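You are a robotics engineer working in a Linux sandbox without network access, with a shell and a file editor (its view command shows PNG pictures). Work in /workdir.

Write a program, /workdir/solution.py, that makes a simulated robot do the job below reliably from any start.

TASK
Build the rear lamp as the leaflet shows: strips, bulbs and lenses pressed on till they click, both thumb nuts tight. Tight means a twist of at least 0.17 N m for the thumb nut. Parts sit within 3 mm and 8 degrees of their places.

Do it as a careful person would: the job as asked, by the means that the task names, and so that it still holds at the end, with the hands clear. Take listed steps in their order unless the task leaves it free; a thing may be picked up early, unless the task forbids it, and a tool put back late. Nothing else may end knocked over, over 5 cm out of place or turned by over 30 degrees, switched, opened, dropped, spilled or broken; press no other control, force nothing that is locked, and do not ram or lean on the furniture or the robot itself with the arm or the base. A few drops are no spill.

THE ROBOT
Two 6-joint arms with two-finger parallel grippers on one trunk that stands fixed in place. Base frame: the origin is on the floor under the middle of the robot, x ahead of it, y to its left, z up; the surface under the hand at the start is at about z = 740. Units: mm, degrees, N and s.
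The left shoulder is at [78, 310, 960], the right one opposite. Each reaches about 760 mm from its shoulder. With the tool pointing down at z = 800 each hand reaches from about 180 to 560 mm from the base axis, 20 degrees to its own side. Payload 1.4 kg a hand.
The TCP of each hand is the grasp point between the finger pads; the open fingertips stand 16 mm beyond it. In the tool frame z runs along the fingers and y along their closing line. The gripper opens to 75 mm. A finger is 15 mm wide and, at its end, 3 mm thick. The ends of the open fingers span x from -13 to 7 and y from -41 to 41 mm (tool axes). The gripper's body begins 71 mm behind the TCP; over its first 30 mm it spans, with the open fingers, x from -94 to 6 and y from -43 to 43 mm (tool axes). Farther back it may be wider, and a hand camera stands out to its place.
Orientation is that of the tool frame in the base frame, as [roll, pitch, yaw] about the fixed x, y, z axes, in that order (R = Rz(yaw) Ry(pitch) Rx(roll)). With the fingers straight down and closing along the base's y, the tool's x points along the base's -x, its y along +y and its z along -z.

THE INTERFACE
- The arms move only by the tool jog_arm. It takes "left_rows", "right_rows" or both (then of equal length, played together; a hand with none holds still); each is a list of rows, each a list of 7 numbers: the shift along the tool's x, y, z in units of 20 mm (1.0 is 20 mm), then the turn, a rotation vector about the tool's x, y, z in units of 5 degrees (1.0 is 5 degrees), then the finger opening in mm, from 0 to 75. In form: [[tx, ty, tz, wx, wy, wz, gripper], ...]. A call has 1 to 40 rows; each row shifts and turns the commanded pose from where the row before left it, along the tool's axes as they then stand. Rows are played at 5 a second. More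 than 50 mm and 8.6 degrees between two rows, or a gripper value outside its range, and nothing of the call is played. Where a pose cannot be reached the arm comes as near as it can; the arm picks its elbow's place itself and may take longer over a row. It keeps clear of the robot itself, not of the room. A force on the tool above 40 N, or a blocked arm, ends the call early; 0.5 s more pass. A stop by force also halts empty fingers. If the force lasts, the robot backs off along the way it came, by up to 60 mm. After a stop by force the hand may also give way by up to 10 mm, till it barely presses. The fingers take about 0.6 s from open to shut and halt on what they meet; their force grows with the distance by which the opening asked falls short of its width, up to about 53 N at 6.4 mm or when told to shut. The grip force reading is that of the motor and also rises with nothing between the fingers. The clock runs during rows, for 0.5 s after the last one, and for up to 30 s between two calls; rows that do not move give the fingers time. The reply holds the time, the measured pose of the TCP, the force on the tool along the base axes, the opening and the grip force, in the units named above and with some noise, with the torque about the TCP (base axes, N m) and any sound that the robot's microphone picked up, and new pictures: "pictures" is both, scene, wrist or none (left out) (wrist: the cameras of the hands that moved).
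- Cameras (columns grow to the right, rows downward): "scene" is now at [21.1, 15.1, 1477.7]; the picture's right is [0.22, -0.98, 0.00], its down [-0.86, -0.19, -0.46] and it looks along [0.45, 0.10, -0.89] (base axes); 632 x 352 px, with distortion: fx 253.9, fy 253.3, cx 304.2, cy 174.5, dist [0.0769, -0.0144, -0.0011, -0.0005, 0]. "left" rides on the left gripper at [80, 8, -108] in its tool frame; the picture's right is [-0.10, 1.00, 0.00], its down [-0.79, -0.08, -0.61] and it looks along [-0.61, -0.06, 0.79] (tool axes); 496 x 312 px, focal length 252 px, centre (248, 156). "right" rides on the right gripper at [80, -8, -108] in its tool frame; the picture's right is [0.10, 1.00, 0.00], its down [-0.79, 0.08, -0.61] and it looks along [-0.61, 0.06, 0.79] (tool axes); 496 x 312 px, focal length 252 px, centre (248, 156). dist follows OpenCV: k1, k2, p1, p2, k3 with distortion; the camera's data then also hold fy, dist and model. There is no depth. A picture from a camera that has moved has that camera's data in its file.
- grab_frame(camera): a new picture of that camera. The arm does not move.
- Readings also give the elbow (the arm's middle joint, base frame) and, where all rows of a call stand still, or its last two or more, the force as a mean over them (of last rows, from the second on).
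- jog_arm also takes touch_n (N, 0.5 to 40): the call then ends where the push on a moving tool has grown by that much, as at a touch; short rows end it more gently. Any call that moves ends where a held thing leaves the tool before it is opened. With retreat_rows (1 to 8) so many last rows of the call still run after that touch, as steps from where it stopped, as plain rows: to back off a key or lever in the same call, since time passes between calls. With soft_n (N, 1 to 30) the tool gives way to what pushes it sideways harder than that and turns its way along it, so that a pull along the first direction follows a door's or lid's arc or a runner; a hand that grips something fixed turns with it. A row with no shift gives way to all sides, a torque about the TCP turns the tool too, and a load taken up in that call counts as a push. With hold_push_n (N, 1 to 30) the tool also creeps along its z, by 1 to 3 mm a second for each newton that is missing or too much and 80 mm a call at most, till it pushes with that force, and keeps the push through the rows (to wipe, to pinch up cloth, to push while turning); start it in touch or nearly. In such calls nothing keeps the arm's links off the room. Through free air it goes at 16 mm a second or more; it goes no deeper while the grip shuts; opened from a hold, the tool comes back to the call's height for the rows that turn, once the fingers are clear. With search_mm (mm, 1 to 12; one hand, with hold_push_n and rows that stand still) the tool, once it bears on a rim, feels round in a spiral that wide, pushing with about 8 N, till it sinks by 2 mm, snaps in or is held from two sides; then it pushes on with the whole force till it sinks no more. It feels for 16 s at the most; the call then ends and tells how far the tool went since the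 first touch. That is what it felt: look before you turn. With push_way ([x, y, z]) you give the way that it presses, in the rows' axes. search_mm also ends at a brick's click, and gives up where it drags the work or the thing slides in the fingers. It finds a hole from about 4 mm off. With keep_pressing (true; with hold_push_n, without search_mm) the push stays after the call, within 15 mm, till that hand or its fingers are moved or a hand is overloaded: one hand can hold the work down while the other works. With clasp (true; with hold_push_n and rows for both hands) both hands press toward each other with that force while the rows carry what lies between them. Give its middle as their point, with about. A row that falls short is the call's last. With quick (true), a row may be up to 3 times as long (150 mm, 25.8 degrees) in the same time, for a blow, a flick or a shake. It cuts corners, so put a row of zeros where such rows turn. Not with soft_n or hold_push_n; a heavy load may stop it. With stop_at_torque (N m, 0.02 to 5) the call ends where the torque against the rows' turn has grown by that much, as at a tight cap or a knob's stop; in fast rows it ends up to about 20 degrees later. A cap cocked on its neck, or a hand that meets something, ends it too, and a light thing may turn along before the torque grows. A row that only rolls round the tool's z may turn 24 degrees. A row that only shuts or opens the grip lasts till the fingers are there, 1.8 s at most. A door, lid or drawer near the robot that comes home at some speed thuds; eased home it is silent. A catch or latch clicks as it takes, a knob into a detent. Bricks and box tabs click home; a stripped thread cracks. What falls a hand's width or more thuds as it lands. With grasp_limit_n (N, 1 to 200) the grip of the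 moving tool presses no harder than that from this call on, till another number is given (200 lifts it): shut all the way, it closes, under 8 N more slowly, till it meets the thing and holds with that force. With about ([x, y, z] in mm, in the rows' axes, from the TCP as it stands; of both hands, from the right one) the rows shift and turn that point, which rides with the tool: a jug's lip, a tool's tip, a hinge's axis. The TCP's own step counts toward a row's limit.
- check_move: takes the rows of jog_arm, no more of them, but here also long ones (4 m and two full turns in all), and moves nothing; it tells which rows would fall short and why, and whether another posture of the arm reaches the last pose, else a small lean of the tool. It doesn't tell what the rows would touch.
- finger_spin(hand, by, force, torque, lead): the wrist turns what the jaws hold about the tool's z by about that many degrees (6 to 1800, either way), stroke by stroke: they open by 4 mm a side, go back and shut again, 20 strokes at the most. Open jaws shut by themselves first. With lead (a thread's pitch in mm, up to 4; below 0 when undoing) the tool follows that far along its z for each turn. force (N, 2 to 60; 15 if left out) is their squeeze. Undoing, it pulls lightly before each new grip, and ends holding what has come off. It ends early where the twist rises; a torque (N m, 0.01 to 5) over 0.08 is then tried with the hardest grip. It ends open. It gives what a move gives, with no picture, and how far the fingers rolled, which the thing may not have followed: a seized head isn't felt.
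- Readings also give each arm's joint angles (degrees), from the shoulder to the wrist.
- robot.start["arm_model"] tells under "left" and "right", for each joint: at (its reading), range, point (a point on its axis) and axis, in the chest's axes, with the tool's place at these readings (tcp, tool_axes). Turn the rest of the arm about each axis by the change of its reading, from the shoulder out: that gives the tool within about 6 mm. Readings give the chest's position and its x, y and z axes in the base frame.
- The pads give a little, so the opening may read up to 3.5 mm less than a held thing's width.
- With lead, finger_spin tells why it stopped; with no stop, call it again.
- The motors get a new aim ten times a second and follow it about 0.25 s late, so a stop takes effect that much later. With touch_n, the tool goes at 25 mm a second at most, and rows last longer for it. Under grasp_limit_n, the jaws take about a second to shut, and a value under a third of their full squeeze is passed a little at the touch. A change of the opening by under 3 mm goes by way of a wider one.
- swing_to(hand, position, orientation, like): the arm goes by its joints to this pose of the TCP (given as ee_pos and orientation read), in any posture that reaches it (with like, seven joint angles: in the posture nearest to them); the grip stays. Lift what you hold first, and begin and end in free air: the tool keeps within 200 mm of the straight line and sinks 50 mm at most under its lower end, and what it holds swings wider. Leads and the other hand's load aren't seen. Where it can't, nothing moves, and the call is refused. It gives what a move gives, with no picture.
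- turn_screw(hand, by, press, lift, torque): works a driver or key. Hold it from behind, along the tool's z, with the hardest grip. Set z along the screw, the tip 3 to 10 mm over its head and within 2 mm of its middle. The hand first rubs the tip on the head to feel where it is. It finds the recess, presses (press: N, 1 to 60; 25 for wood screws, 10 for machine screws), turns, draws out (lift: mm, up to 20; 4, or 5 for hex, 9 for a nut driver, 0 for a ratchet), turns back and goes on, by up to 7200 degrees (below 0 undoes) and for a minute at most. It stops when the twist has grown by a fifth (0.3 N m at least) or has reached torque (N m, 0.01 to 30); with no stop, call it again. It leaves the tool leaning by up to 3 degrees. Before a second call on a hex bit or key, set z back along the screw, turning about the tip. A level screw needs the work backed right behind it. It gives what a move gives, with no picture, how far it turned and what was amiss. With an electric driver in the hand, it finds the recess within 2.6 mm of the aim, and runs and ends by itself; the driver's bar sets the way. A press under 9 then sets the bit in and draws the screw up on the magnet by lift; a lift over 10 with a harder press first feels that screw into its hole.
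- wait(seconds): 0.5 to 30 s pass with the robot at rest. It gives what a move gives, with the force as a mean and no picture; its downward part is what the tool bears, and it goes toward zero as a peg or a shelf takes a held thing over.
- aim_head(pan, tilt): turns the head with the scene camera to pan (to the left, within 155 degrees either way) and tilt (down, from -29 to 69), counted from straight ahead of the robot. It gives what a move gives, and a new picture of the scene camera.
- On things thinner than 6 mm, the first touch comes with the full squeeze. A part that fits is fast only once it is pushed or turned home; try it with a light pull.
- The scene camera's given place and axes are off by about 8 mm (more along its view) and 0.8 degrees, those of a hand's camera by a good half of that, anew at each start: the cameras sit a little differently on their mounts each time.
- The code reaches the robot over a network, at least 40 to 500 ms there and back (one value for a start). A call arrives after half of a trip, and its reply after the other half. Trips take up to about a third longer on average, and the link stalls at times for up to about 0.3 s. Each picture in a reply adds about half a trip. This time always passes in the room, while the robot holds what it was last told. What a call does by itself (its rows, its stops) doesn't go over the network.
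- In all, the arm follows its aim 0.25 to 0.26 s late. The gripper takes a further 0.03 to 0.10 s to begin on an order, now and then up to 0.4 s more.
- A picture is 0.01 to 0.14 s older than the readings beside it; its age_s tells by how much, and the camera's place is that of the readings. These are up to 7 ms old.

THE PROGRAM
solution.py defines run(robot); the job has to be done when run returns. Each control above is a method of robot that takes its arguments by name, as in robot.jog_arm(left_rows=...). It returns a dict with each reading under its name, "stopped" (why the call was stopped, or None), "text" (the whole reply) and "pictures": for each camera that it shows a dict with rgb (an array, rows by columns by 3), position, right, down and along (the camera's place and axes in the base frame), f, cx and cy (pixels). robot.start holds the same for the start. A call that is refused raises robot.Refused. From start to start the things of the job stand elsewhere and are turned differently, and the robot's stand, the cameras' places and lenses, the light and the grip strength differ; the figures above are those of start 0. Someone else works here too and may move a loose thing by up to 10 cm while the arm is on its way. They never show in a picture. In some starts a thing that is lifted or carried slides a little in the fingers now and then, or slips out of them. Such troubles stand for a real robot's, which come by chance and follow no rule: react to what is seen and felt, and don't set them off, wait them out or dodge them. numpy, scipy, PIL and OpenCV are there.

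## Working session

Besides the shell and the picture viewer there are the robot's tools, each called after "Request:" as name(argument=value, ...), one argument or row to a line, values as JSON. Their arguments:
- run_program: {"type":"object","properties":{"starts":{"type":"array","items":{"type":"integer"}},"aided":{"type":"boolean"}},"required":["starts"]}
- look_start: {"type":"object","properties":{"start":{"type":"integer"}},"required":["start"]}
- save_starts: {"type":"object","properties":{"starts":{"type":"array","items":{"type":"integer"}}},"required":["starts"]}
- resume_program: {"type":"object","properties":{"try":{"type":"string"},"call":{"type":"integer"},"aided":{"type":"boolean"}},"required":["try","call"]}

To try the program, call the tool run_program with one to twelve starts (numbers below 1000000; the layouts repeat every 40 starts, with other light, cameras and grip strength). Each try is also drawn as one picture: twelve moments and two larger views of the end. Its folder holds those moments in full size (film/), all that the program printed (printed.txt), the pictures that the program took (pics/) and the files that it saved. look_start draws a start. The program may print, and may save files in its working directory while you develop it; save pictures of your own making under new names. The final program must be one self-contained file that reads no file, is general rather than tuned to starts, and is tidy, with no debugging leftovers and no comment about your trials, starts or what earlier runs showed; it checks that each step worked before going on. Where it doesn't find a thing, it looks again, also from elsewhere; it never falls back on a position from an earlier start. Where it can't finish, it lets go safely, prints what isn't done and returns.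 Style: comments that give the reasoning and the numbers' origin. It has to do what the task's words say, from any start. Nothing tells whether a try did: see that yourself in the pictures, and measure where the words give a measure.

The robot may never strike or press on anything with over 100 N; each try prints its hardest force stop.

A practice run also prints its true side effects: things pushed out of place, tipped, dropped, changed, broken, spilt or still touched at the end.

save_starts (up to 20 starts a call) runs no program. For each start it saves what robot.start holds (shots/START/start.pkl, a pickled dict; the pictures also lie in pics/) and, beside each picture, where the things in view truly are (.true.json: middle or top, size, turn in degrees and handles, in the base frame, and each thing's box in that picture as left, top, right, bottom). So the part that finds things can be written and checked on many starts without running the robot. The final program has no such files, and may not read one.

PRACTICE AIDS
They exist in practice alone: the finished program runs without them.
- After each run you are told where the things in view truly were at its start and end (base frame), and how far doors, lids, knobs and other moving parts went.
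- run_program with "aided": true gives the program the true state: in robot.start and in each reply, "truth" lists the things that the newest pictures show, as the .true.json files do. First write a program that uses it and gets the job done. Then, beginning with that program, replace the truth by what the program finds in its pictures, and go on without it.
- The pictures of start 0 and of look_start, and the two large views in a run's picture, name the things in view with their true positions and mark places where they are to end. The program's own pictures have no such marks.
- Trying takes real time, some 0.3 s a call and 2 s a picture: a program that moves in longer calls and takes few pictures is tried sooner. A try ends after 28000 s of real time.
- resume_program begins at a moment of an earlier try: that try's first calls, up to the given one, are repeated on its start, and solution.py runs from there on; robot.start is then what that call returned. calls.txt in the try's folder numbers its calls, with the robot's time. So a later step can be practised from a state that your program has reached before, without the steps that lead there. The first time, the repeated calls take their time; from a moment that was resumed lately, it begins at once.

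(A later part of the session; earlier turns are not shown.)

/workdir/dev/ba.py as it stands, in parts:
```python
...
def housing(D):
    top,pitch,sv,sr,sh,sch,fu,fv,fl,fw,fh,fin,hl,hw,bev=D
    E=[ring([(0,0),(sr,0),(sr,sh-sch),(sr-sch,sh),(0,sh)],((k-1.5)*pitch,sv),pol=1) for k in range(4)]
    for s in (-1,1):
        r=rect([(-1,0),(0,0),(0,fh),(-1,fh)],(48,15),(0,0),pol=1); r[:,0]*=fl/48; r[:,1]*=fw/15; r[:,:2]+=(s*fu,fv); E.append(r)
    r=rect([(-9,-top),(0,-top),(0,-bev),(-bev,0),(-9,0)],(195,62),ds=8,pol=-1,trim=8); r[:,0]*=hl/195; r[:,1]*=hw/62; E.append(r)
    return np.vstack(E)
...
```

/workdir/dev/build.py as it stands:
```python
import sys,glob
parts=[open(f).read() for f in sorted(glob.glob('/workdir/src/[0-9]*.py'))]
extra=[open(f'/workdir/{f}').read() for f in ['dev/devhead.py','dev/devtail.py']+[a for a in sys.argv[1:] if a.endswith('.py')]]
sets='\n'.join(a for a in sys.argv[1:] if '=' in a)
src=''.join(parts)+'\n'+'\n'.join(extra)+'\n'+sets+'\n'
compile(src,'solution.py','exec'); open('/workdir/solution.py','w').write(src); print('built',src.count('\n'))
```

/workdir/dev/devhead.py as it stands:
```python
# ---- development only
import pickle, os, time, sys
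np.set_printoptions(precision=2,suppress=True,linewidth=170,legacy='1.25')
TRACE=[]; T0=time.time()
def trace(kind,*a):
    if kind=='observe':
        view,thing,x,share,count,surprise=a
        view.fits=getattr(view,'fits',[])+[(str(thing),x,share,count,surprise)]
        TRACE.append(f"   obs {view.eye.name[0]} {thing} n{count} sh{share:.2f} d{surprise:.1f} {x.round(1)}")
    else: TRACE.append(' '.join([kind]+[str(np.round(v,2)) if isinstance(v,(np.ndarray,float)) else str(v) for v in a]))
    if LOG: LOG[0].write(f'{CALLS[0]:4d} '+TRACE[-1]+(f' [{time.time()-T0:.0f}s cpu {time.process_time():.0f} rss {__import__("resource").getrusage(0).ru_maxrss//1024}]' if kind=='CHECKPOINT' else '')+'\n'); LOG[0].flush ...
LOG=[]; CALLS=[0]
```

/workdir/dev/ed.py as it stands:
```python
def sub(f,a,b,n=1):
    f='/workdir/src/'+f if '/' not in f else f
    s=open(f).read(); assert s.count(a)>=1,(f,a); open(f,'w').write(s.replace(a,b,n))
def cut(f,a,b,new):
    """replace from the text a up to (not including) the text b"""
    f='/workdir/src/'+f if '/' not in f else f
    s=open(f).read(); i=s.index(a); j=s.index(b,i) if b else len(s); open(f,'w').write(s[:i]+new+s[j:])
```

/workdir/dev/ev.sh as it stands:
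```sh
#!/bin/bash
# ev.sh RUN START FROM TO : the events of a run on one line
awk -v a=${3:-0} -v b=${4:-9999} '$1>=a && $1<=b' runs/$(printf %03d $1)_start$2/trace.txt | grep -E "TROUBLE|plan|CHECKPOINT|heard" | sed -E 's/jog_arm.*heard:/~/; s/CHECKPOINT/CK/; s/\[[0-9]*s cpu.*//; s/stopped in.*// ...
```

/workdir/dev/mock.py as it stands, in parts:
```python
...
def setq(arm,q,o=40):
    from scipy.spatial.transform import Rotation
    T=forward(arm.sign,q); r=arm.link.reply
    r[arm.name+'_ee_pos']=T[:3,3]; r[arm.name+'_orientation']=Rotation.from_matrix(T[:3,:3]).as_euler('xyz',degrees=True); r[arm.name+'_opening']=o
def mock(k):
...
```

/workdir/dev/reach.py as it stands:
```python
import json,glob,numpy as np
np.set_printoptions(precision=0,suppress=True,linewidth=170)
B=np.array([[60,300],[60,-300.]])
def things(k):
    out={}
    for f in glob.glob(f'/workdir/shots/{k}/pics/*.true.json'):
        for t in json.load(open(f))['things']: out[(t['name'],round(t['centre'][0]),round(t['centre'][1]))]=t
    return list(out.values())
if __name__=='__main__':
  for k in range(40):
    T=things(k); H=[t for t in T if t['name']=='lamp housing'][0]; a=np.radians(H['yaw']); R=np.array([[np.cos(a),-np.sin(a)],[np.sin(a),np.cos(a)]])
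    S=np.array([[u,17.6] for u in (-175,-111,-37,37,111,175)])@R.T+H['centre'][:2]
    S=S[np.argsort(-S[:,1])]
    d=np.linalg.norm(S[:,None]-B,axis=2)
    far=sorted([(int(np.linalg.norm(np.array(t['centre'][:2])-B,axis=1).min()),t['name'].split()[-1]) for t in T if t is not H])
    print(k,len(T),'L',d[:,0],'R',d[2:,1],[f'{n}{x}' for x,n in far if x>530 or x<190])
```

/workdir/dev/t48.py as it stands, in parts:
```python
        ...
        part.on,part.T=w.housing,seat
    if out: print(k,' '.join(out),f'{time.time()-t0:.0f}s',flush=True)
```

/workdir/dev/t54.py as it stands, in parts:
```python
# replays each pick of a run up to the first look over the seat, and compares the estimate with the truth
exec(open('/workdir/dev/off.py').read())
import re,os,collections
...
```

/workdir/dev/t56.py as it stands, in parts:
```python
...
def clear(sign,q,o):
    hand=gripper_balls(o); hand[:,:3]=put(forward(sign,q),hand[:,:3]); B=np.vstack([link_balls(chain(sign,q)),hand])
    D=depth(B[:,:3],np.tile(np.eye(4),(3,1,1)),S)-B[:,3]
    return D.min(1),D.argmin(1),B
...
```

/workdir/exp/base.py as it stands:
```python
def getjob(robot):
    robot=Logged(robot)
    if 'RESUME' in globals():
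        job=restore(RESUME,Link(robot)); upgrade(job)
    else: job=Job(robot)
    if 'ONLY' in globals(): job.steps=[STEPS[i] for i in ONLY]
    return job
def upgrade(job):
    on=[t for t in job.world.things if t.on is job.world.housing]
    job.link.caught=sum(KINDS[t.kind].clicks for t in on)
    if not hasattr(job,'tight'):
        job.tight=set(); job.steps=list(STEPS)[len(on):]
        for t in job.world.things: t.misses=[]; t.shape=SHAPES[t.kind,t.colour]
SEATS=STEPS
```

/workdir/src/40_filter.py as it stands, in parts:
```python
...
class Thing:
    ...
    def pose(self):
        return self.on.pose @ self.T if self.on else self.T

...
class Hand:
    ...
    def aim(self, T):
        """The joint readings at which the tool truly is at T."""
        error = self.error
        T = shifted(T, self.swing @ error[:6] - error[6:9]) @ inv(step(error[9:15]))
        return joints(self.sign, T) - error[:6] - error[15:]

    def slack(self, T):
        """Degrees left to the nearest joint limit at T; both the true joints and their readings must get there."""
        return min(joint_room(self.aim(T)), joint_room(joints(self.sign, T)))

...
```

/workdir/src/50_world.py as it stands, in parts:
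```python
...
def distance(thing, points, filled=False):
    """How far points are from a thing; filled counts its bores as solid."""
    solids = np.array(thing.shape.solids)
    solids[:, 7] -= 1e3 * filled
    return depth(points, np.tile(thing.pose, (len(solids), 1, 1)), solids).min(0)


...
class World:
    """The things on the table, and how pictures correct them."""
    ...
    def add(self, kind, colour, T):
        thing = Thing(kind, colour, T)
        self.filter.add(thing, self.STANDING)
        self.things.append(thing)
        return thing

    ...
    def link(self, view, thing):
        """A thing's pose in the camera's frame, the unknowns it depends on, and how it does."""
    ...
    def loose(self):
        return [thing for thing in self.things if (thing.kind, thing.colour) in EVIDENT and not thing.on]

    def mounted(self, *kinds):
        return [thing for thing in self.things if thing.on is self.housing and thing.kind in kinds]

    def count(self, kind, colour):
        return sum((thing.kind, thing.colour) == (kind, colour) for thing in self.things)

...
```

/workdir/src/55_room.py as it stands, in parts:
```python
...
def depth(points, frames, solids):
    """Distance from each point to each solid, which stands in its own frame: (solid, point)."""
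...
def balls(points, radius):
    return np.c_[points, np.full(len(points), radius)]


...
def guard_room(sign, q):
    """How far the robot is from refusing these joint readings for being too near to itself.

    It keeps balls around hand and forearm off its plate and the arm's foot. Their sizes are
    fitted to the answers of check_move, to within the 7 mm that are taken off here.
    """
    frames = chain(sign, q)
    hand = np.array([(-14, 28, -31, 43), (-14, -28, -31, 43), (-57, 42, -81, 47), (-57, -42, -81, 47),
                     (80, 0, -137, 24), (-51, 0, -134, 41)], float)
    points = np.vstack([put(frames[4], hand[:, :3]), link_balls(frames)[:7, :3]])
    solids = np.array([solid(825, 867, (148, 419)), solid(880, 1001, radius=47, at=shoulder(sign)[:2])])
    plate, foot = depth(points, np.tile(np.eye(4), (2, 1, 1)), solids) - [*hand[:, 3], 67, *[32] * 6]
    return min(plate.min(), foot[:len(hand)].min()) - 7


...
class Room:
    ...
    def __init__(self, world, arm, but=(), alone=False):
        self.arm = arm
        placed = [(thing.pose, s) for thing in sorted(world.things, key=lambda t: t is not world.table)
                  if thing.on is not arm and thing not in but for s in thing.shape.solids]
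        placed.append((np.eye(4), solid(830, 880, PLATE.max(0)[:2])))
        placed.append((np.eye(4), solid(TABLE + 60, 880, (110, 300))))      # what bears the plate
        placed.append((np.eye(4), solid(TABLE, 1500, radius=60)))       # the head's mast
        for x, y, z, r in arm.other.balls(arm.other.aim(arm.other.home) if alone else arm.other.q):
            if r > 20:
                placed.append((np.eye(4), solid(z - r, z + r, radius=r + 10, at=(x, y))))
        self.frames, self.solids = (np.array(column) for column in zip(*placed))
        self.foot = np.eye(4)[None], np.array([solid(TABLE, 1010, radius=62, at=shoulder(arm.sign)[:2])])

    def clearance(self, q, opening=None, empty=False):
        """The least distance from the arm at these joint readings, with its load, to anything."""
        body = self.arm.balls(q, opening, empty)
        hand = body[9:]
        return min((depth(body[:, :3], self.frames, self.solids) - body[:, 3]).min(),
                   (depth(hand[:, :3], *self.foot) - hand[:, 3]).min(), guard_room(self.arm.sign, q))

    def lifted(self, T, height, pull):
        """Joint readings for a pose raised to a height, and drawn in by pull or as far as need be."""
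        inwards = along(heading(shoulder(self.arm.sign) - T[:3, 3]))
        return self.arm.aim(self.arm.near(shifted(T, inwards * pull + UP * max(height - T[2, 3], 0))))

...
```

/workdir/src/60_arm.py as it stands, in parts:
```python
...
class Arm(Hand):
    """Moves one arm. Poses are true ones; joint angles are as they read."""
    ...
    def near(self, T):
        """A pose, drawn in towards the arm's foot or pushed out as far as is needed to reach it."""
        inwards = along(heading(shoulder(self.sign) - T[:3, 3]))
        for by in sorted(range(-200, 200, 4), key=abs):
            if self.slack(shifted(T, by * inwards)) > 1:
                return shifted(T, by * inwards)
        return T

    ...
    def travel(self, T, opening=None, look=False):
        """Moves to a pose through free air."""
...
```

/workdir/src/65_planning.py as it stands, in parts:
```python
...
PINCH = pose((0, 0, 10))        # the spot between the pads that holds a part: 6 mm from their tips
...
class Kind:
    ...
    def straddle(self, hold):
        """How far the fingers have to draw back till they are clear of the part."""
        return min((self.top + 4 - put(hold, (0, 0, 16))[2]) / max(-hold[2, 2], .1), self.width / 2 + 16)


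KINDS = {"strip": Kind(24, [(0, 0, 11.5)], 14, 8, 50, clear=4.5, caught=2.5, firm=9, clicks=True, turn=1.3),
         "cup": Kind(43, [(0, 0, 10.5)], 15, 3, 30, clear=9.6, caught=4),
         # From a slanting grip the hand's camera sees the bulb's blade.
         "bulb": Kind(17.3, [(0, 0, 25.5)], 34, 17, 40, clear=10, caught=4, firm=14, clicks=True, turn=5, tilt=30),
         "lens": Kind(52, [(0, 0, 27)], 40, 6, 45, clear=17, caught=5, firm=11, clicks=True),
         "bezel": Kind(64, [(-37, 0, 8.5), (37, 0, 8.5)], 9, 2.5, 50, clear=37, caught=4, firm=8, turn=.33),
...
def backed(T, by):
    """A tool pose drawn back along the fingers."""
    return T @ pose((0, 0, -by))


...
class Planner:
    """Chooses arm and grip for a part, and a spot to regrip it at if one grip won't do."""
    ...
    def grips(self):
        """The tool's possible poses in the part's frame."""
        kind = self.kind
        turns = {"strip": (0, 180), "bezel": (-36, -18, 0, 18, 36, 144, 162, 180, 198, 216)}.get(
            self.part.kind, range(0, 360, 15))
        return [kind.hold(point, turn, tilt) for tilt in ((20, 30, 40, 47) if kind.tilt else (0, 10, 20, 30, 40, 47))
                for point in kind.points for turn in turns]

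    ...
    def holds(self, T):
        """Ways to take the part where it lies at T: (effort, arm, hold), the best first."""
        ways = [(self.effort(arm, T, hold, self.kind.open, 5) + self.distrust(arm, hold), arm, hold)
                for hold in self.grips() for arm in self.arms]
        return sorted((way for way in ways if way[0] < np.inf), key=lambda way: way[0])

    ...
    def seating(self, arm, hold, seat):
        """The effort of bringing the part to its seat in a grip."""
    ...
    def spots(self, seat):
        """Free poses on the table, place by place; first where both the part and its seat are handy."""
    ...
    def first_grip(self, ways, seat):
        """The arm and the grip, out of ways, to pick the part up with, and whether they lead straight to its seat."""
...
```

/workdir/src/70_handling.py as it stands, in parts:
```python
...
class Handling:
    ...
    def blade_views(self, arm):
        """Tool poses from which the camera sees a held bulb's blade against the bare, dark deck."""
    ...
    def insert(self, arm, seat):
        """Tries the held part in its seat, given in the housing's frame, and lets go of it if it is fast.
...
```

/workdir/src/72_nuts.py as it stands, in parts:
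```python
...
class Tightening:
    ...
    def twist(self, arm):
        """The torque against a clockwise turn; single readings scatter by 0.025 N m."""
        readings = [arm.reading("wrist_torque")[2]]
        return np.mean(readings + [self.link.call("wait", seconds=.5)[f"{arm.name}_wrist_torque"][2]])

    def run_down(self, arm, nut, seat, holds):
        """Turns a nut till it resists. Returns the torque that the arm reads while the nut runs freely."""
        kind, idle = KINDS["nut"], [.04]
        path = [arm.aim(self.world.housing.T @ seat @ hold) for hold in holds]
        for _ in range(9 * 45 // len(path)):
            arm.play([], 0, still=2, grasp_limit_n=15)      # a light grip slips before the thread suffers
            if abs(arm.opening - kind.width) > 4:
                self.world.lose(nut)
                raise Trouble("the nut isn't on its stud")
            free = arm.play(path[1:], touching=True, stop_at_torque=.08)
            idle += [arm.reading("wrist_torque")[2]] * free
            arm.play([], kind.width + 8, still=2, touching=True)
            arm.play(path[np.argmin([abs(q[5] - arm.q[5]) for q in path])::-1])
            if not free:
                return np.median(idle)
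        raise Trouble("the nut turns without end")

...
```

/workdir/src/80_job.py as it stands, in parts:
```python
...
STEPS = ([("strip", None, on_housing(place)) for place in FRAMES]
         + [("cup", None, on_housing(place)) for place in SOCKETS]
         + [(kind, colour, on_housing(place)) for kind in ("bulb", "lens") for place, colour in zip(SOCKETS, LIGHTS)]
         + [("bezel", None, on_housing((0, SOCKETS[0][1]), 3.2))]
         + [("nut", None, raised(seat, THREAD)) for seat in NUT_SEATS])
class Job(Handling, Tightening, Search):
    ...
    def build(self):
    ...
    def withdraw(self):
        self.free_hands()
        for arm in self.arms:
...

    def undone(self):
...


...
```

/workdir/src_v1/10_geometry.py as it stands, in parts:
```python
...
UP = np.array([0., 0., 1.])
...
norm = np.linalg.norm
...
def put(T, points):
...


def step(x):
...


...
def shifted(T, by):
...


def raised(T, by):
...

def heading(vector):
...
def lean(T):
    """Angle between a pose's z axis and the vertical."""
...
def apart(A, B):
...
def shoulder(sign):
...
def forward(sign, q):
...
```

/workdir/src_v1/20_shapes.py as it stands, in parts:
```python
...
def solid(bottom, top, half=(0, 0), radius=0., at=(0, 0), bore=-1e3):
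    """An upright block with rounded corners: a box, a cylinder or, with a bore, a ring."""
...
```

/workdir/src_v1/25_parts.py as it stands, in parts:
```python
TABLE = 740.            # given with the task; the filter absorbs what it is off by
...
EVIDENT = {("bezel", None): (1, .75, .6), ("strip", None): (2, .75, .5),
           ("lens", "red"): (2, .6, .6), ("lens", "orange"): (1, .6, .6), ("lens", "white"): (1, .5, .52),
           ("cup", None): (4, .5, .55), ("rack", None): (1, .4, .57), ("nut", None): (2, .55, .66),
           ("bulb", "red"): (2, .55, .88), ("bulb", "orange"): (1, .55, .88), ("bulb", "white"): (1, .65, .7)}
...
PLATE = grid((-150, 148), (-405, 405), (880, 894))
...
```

```bash
cd /workdir; sed -i 's/"cup": Kind(43, \[(0, 0, 10.5)\], 15, 3, 30, clear=9.6, caught=4)/"cup": Kind(43, [(0, 0, 10.5)], 15, 3, 30, clear=9.6, caught=5.5)/' src/65_planning.py; python dev/build.py exp/base.py; cat > dev/fake.py <<'E'
# a smoke test: arms that follow exactly, blind, with crude contacts
from mock import *
import off
from scipy.spatial.transform import Rotation
class Fake:
    class Refused(Exception): pass
    def __init__(s,job): s.job=job; s.r=job.link.reply; s.n=0; s.turn=0; s.T={a.name:forward(a.sign,a.q) for a in job.arms}; s.snapped=set(); s.popped=0
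    def wait(s,seconds): s.r['text']=''; return s.r
    def jog_arm(s,**kw):
        s.n+=1; r=s.r; r['stopped']=None; r['text']=''
        for a in s.job.arms:
            r.setdefault(a.name+'_force',[0,0,0]); r.setdefault(a.name+'_wrist_torque',[0,0,0])
            for row in kw.get(a.name+'_rows',[]):
                x=np.array(row[:6])*(20,20,20,5,5,5); assert norm(x[:3])<=50 and norm(x[3:])<=8.6,x
                s.T[a.name]=s.T[a.name]@step(x)
            if a.name+'_rows' not in kw: continue
            T=s.T[a.name].copy(); F=0
            near=[t for t in s.job.world.things if t.kind in KINDS and distance(t,put(T,(0,0,12))[None],True)[0]<1]
            o=max(row[6],max(KINDS[t.kind].width for t in near) if near and not a.held and r[a.name+'_opening']>10 else KINDS[a.held.kind].width if a.held else 0)
            if a.held:
                P=T@a.held.T; seat=s.job.world.housing.T@s.job.steps[0][2]; on=apart(P,seat)<6
                pen=(seat[2,3] if on else TABLE)-P[2,3]
                if pen>0:
                    F=2*pen; T[2,3]+=pen
                    if on and KINDS[a.held.kind].clicks and a.held not in s.snapped: s.snapped.add(a.held); r['text']='snap'
            elif s.popped and o==0 and any(distance(t,put(T,(0,0,17))[None])[0]<0 for t in s.job.world.mounted('lens')): s.popped-=1; r['text']='snap'
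            if 'stop_at_torque' in kw:
                s.turn+=1
                if s.turn%4==0:
                    r['stopped']='torque'; T=forward(a.sign,a.q); s.T[a.name]=T
                    if s.turn==8: s.popped=4; r['text']='pop pop pop pop'
            r[a.name+'_wrist_torque']=[0,0,.4 if len(kw[a.name+'_rows'])==3 else 0]
            r[a.name+'_force']=[0,0,F]; r[a.name+'_ee_pos']=T[:3,3]; r[a.name+'_orientation']=Rotation.from_matrix(T[:3,:3]).as_euler('xyz',degrees=True); r[a.name+'_opening']=o
        return r
off.checkpoint=off.compare=lambda *a:None
Handling.look=lambda *a:True; Handling.watch=lambda *a:True; World.locate=lambda *a:True; Arm.view=lambda s:None
def fb(self,arm):
    V=self.blade_views(arm); assert V; arm.travel(V[0]); arm.held.round=False; return True
Handling.find_blade=fb
pitch=float(sys.argv[1])
for k in map(int,sys.argv[2:]):
    job=mock(k); TRACE.clear(); t0=time.time()
    for a in job.arms: a.error[3]=pitch; setq(a,a.aim(a.home)); a.sent=a.q
    w=job.world
    for (kind,colour),(n,_,_) in EVIDENT.items():
        while kind!='rack' and w.count(kind,colour)<n:
            t=w.add(kind,colour,pose((300,300,TABLE))); t.belief=4; t.T=next(p for p in Planner(w,job.arms,t).spots(w.housing.T) if p)[0]
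    job.link.robot=Fake(job)
    try: job.build(); job.withdraw()
    except Trouble as e: print('GAVE UP',e)
    print(k,job.undone(),job.link.robot.n,' '.join(f"{l.split()[-5-(l.count('[')>1)*0][:0]}"+' '.join(l.split('[')[0].split()[1:])[:-2]+';' for l in TRACE if l.startswith('plan') and 'direct' not in l),sum(l.startswith('poked') for l in TRACE),f'{time.time()-t0:.0f}s',flush=True)
E
cd dev; OMP_NUM_THREADS=1 timeout 280 python fake.py -4.4 3 10 & OMP_NUM_THREADS=1 timeout 280 python fake.py 0 6 27 28; wait
```

```text
built 2368
the strip doesn't go in; trying again
the strip doesn't go in; trying again
the strip doesn't go in; trying again
the strip doesn't go in; trying again
the strip doesn't go in; trying again
the strip doesn't go in
GAVE UP the strip doesn't go in
3 ['strip', 'strip', 'cup', 'cup', 'cup', 'cup', 'orange bulb', 'red bulb', 'white bulb', 'red bulb', 'orange lens', 'red lens', 'white lens', 'red lens', 'bezel', 'nut', 'nut', "a nut isn't tight", "a nut isn't tight"] 658  0 7s
the fingers missed the strip; trying again
the fingers missed the strip; trying again
the fingers missed the strip; trying again
the fingers missed the strip; trying again
the fingers missed the strip; trying again
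the fingers missed the strip
GAVE UP the fingers missed the strip
10 ['strip', 'strip', 'cup', 'cup', 'cup', 'cup', 'orange bulb', 'red bulb', 'white bulb', 'red bulb', 'orange lens', 'red lens', 'white lens', 'red lens', 'bezel', 'nut', 'nut', "a nut isn't tight", "a nut isn't tight"] 47 strip left relay 30; 0 9s
6 [] 477 cup left relay 47; white bulb right relay 47; red lens left relay 47; 4 56s
the bezel is out of the hands' reach; trying again
the bezel is out of the hands' reach; trying again
the bezel is out of the hands' reach; trying again
the bezel is out of the hands' reach; trying again
the bezel is out of the hands' reach; trying again
the bezel is out of the hands' reach
GAVE UP the bezel is out of the hands' reach
27 ['bezel', 'nut', 'nut', "a nut isn't tight", "a nut isn't tight"] 285  0 48s
28 [] 457 bezel left drag 0; nut left relay 40; 4 47s
```

```bash
cd /workdir; sed -i 's/T=s.T\[a.name\].copy(); F=0/T=a.true(joints(a.sign,s.T[a.name])); F=0/; s/T=forward(a.sign,a.q); s.T\[a.name\]=T/s.T[a.name]=forward(a.sign,a.q); T=a.pose/; s/^            r\[a.name+._force.\]=\[0,0,F\]/            T=forward(a.sign,a.aim(T)); r[a.name+"_force"]=[0,0,F]/' dev/fake.py; W=1500 dev/ev.sh 33 147 200; cat > dev/t63.py <<'E'
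from mock import *
job=mock(27); w=job.world
print([(str(t),t.pose[:2,3].round().tolist(),round(heading(t.pose[:3,0]))) for t in w.things])
part=[t for t in w.things if t.kind=='bezel'][0]
for t in w.loose():
    if t is not part and t.kind!='nut': w.things.remove(t)
p=Planner(w,job.arms,part); out=[]
for a in job.arms:
  for h in p.grips():
    tool=part.pose@h; r=p.rooms[a]; o=[]
    for T in [tool, backed(tool, p.kind.straddle(h)), raised(tool, 5),a.near(backed(tool,50))]:
        q=a.aim(T); o.append((a.slack(T),r.clearance(q,75,True),guard_room(a.sign,q)))
    o=np.array(o); out.append((min(o[:3,0].min(),o[:,1].min()),a.name,round(180-lean(h)),tool[:2,3].round(),round(heading(tool[:3,1])-90),o.T.round()))
for x in sorted(out,key=lambda x:-x[0])[:6]: print(x[1:5],x[5].tolist())
E
cd dev; OMP_NUM_THREADS=1 python t63.py
```

```text
 201 CK orange bulb over ; 208 CK orange bulb over ; 215 CK orange bulb over ; 222 CK orange bulb over ; 229 CK orange bulb over ; 236 CK orange bulb over ; 241 TROUBLE the orange bulb doesn't go in; 249 plan orange bulb left direct 30 [392 400]; 258 CK orange bulb over ; 262 ~ snap; 266 CK orange bulb on ; 266 plan red bulb right direct 30 [286 68]; 276 CK red bulb over ; 281 ~ snap; 285 CK red bulb on ; 285 plan white bulb left direct 30 [499 24]; 295 CK white bulb over ; 300 ~ snap; 304 CK white bulb on ; 304 plan red bulb left direct 30 [ 224 -289]; 307 TROUBLE the fingers don't get to the red bulb; 309 plan red bulb right direct 30 [ 224 -289]; 319 CK red bulb over ; 323 ~ snap; 327 CK red bulb on ; 327 plan orange lens left direct 0 [310 414]; 336 CK orange lens over ; 342 ~ snap; 346 CK orange lens on ; 346 plan red lens left direct 0 [507 282]; 354 CK red lens over ; 360 ~ snap; 364 CK red lens on ; 364 plan white lens left direct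 0 [216 435]; 372 CK white lens over ; 379 ~ snap; 383 CK white lens on ; 383 plan red lens left direct 0 [360 582]; 391 CK red lens over ; 397 ~ snap; 401 CK red lens on ; 401 plan bezel right relay 40 [199 153]; 406 TROUBLE the fingers don't get to the bezel; 408 plan bezel left relay 40 [199 153]; 412 TROUBLE the bezel doesn't show clearly; 414 plan bezel right relay 40 [199 153]; 419 TROUBLE the fingers don't get to the bezel; 421 plan bezel left relay 40 [199 153]; 425 TROUBLE the bezel doesn't show clearly; 427 plan bezel right relay 40
[('housing', [385.0, 150.0], -90), ('table', [479.0, 152.0], -91), ('leaflet', [575.0, 149.0], -91), ('cup', [434.0, 439.0], -161), ('cup', [516.0, 409.0], -10), ('cup', [482.0, -110.0], 162), ('cup', [292.0, -172.0], -178), ('bezel', [200.0, 154.0], -87), ('orange bulb', [282.0, -246.0], 41), ('orange lens', [310.0, 414.0], 29), ('red bulb', [286.0, 68.0], 97), ('red lens', [507.0, 283.0], -95), ('white bulb', [499.0, 25.0], -31), ('white lens', [216.0, 435.0], 32), ('red bulb', [225.0, -290.0], -143), ('red lens', [359.0, 583.0], 173), ('strip', [222.0, 586.0], 149), ('nut', [578.0, -134.0], -104)]
('right', 47, array([207., 111.]), -231) [[45.0, 44.0, 45.0, 43.0], [-15.0, -11.0, -15.0, 12.0], [-15.0, -11.0, -15.0, 12.0]]
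('left', 0, array([202., 117.]), -51) [[41.0, 42.0, 41.0, 44.0], [-15.0, -5.0, -10.0, -9.0], [-2.0, -2.0, 1.0, -9.0]]
('left', 0, array([198., 191.]), -51) [[27.0, 28.0, 28.0, 31.0], [-16.0, -5.0, -10.0, -13.0], [-2.0, -5.0, -2.0, -13.0]]
('left', 0, array([202., 117.]), 57) [[20.0, 20.0, 20.0, 20.0], [-16.0, -5.0, -11.0, -12.0], [-4.0, -4.0, -4.0, -12.0]]
('right', 0, array([202., 117.]), 57) [[33.0, 32.0, 33.0, 25.0], [-16.0, -5.0, -10.0, -12.0], [-4.0, -4.0, -4.0, -12.0]]
('right', 0, array([198., 191.]), -51) [[-3.0, -3.0, -3.0, -3.0], [-16.0, -5.0, -11.0, -13.0], [-3.0, -5.0, -2.0, -13.0]]
```

```bash
cd /workdir; python - <<'E'
import sys; sys.path.insert(0,'/workdir/dev')
from ed import sub,cut
sub('55_room.py','''    fitted to the answers of check_move, to within the 7 mm that are taken off here.
''','''    fitted to the answers of check_move. The fit errs by up to 9 mm, so the last 10 count half.
''')
sub('55_room.py','''    return min(plate.min(), foot[:len(hand)].min()) - 7
''','''    least = min(plate.min(), foot[:len(hand)].min())
    return max(least / 2, least - 5)
''')
sub('55_room.py','''        placed.append((np.eye(4), solid(830, 880, PLATE.max(0)[:2])))
        placed.append((np.eye(4), solid(TABLE + 60, 880, (110, 300))))      # what bears the plate
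''','''        placed.append((np.eye(4), solid(TABLE + 60, 867, (110, 300))))      # what bears the plate
''')
cut('55_room.py','        self.foot = ','    def lifted','''        self.foot = np.eye(4)[None], np.array([solid(TABLE, 1010, radius=62, at=shoulder(arm.sign)[:2])])
        self.plate = np.eye(4)[None], np.array([solid(825, 890, PLATE.max(0)[:2])])

    def clearance(self, q, opening=None, empty=False):
        """The least distance from the arm at these joint readings, with its load, to anything."""
        body = self.arm.balls(q, opening, empty)
        hand, thin = body[9:], body[body[:, 3] == 0]    # the robot's own guard knows nothing of a load
        return min((depth(body[:, :3], self.frames, self.solids) - body[:, 3]).min(),
                   (depth(hand[:, :3], *self.foot) - hand[:, 3]).min(),
                   depth(thin[:, :3], *self.plate).min(), guard_room(self.arm.sign, q))

''')
sub('60_arm.py','''            if self.slack(shifted(T, by * inwards)) > 1:
                return shifted(T, by * inwards)
''','''            moved = shifted(T, by * inwards)
            if self.slack(moved) > 1 and guard_room(self.sign, self.aim(moved)) > 1.5 + min(abs(by), 0):
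                return moved
'''.replace(' + min(abs(by), 0)',''))
sub('65_planning.py','''"bezel": (-36, -18, 0, 18, 36, 144, 162, 180, 198, 216)}''','''"bezel": np.r_[-45:46:15, 135:226:15]}''')
E
python dev/build.py exp/base.py; cd dev; OMP_NUM_THREADS=1 python t63.py | tail -6;  OMP_NUM_THREADS=1 timeout 280 python fake.py -4.4 3 10 & OMP_NUM_THREADS=1 timeout 280 python fake.py 0 27; wait
```

```text
built 2371
('left', 0, array([202., 117.]), -42) [[41.0, 42.0, 41.0, 45.0], [2.0, 5.0, 5.0, 3.0], [2.0, 5.0, 5.0, 3.0]]
('left', 0, array([198., 191.]), -42) [[28.0, 28.0, 28.0, 33.0], [2.0, 3.0, 4.0, 3.0], [2.0, 3.0, 4.0, 3.0]]
('left', 0, array([202., 117.]), 48) [[29.0, 29.0, 29.0, 28.0], [2.0, 3.0, 5.0, 2.0], [2.0, 3.0, 5.0, 2.0]]
('right', 0, array([202., 117.]), -42) [[10.0, 10.0, 10.0, 10.0], [2.0, 5.0, 5.0, 2.0], [2.0, 5.0, 5.0, 2.0]]
('right', 0, array([202., 117.]), 48) [[34.0, 32.0, 33.0, 23.0], [2.0, 3.0, 5.0, 2.0], [2.0, 3.0, 5.0, 2.0]]
('right', 0, array([198., 191.]), -42) [[6.0, 6.0, 6.0, 6.0], [2.0, 3.0, 4.0, 2.0], [2.0, 3.0, 4.0, 2.0]]
the fingers missed the strip; trying again
the fingers missed the strip; trying again
the fingers missed the strip; trying again
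the fingers missed the strip; trying again
the fingers missed the strip; trying again
the fingers missed the strip
GAVE UP the fingers missed the strip
3 ['strip', 'strip', 'cup', 'cup', 'cup', 'cup', 'orange bulb', 'red bulb', 'white bulb', 'red bulb', 'orange lens', 'red lens', 'white lens', 'red lens', 'bezel', 'nut', 'nut', "a nut isn't tight", "a nut isn't tight"] 40  0 3s
27 [] 432  4 58s
10 [] 481 strip left relay 30; cup right relay 0; 4 64s
```

```bash
cd /workdir/dev; cat > t64.py <<'E'
from mock import *
job=mock(3); w=job.world
for a in job.arms: a.error[3]=-4.4
for i in (0,1):
  goal=w.housing.T@STEPS[i][2]; part=min([t for t in w.loose() if t.kind=='strip'],key=lambda t:apart(t.T,goal)); print(part.T[:2,3],heading(part.T[:3,0]),goal[:2,3])
  p=Planner(w,job.arms,part)
  for a in job.arms: print(a.name,[(round(180-lean(h)),round(p.seating(a,h,goal),1)) for h in p.grips()[::2]])
  print([(round(e,1),a.name,round(180-lean(h)),round(p.seating(a,h,goal),1)) for e,a,h in p.holds(part.pose)])
  a,h,d=p.first_grip(p.holds(part.pose),goal); print(a.name,180-lean(h),d,(h@PINCH)[:3,3]); part.on,part.T=w.housing,STEPS[i][2]
E
OMP_NUM_THREADS=1 python t64.py
```

```text
[300. 455.] -108.0 [572. 101.]
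left [(0, inf), (10, inf), (20, inf), (30, 5.7), (40, 4.6), (47, 4.0)]
right [(0, inf), (10, inf), (20, inf), (30, inf), (40, inf), (47, inf)]
[(0.8, 'left', 0, inf), (1.4, 'left', 10, inf), (1.9, 'left', 20, inf), (2.5, 'left', 30, 5.7), (3.1, 'left', 40, 4.6), (3.6, 'left', 47, 4.0)]
left 47.0 True [ 0.  0. 17.]Traceback (most recent call last):
  File "/workdir/dev/t64.py", line 5, in <module>
    goal=w.housing.T@STEPS[i][2]; part=min([t for t in w.loose() if t.kind=='strip'],key=lambda t:apart(t.T,goal)); print(part.T[:2,3],heading(part.T[:3,0]),goal[:2,3])
                                       ~~~^^^^^^^^^^^^^^^^^^^^^^^^^^^^^^^^^^^^^^^^^^^^^^^^^^^^^^^^^^^^^^^^^^^^^^^^
ValueError: min() iterable argument is empty
```

```bash
cd /workdir; sed -i 's/True)\[0\]<1\]/True)[0]<4.5]/' dev/fake.py; python dev/build.py exp/base.py
```

```text
built 2371
```

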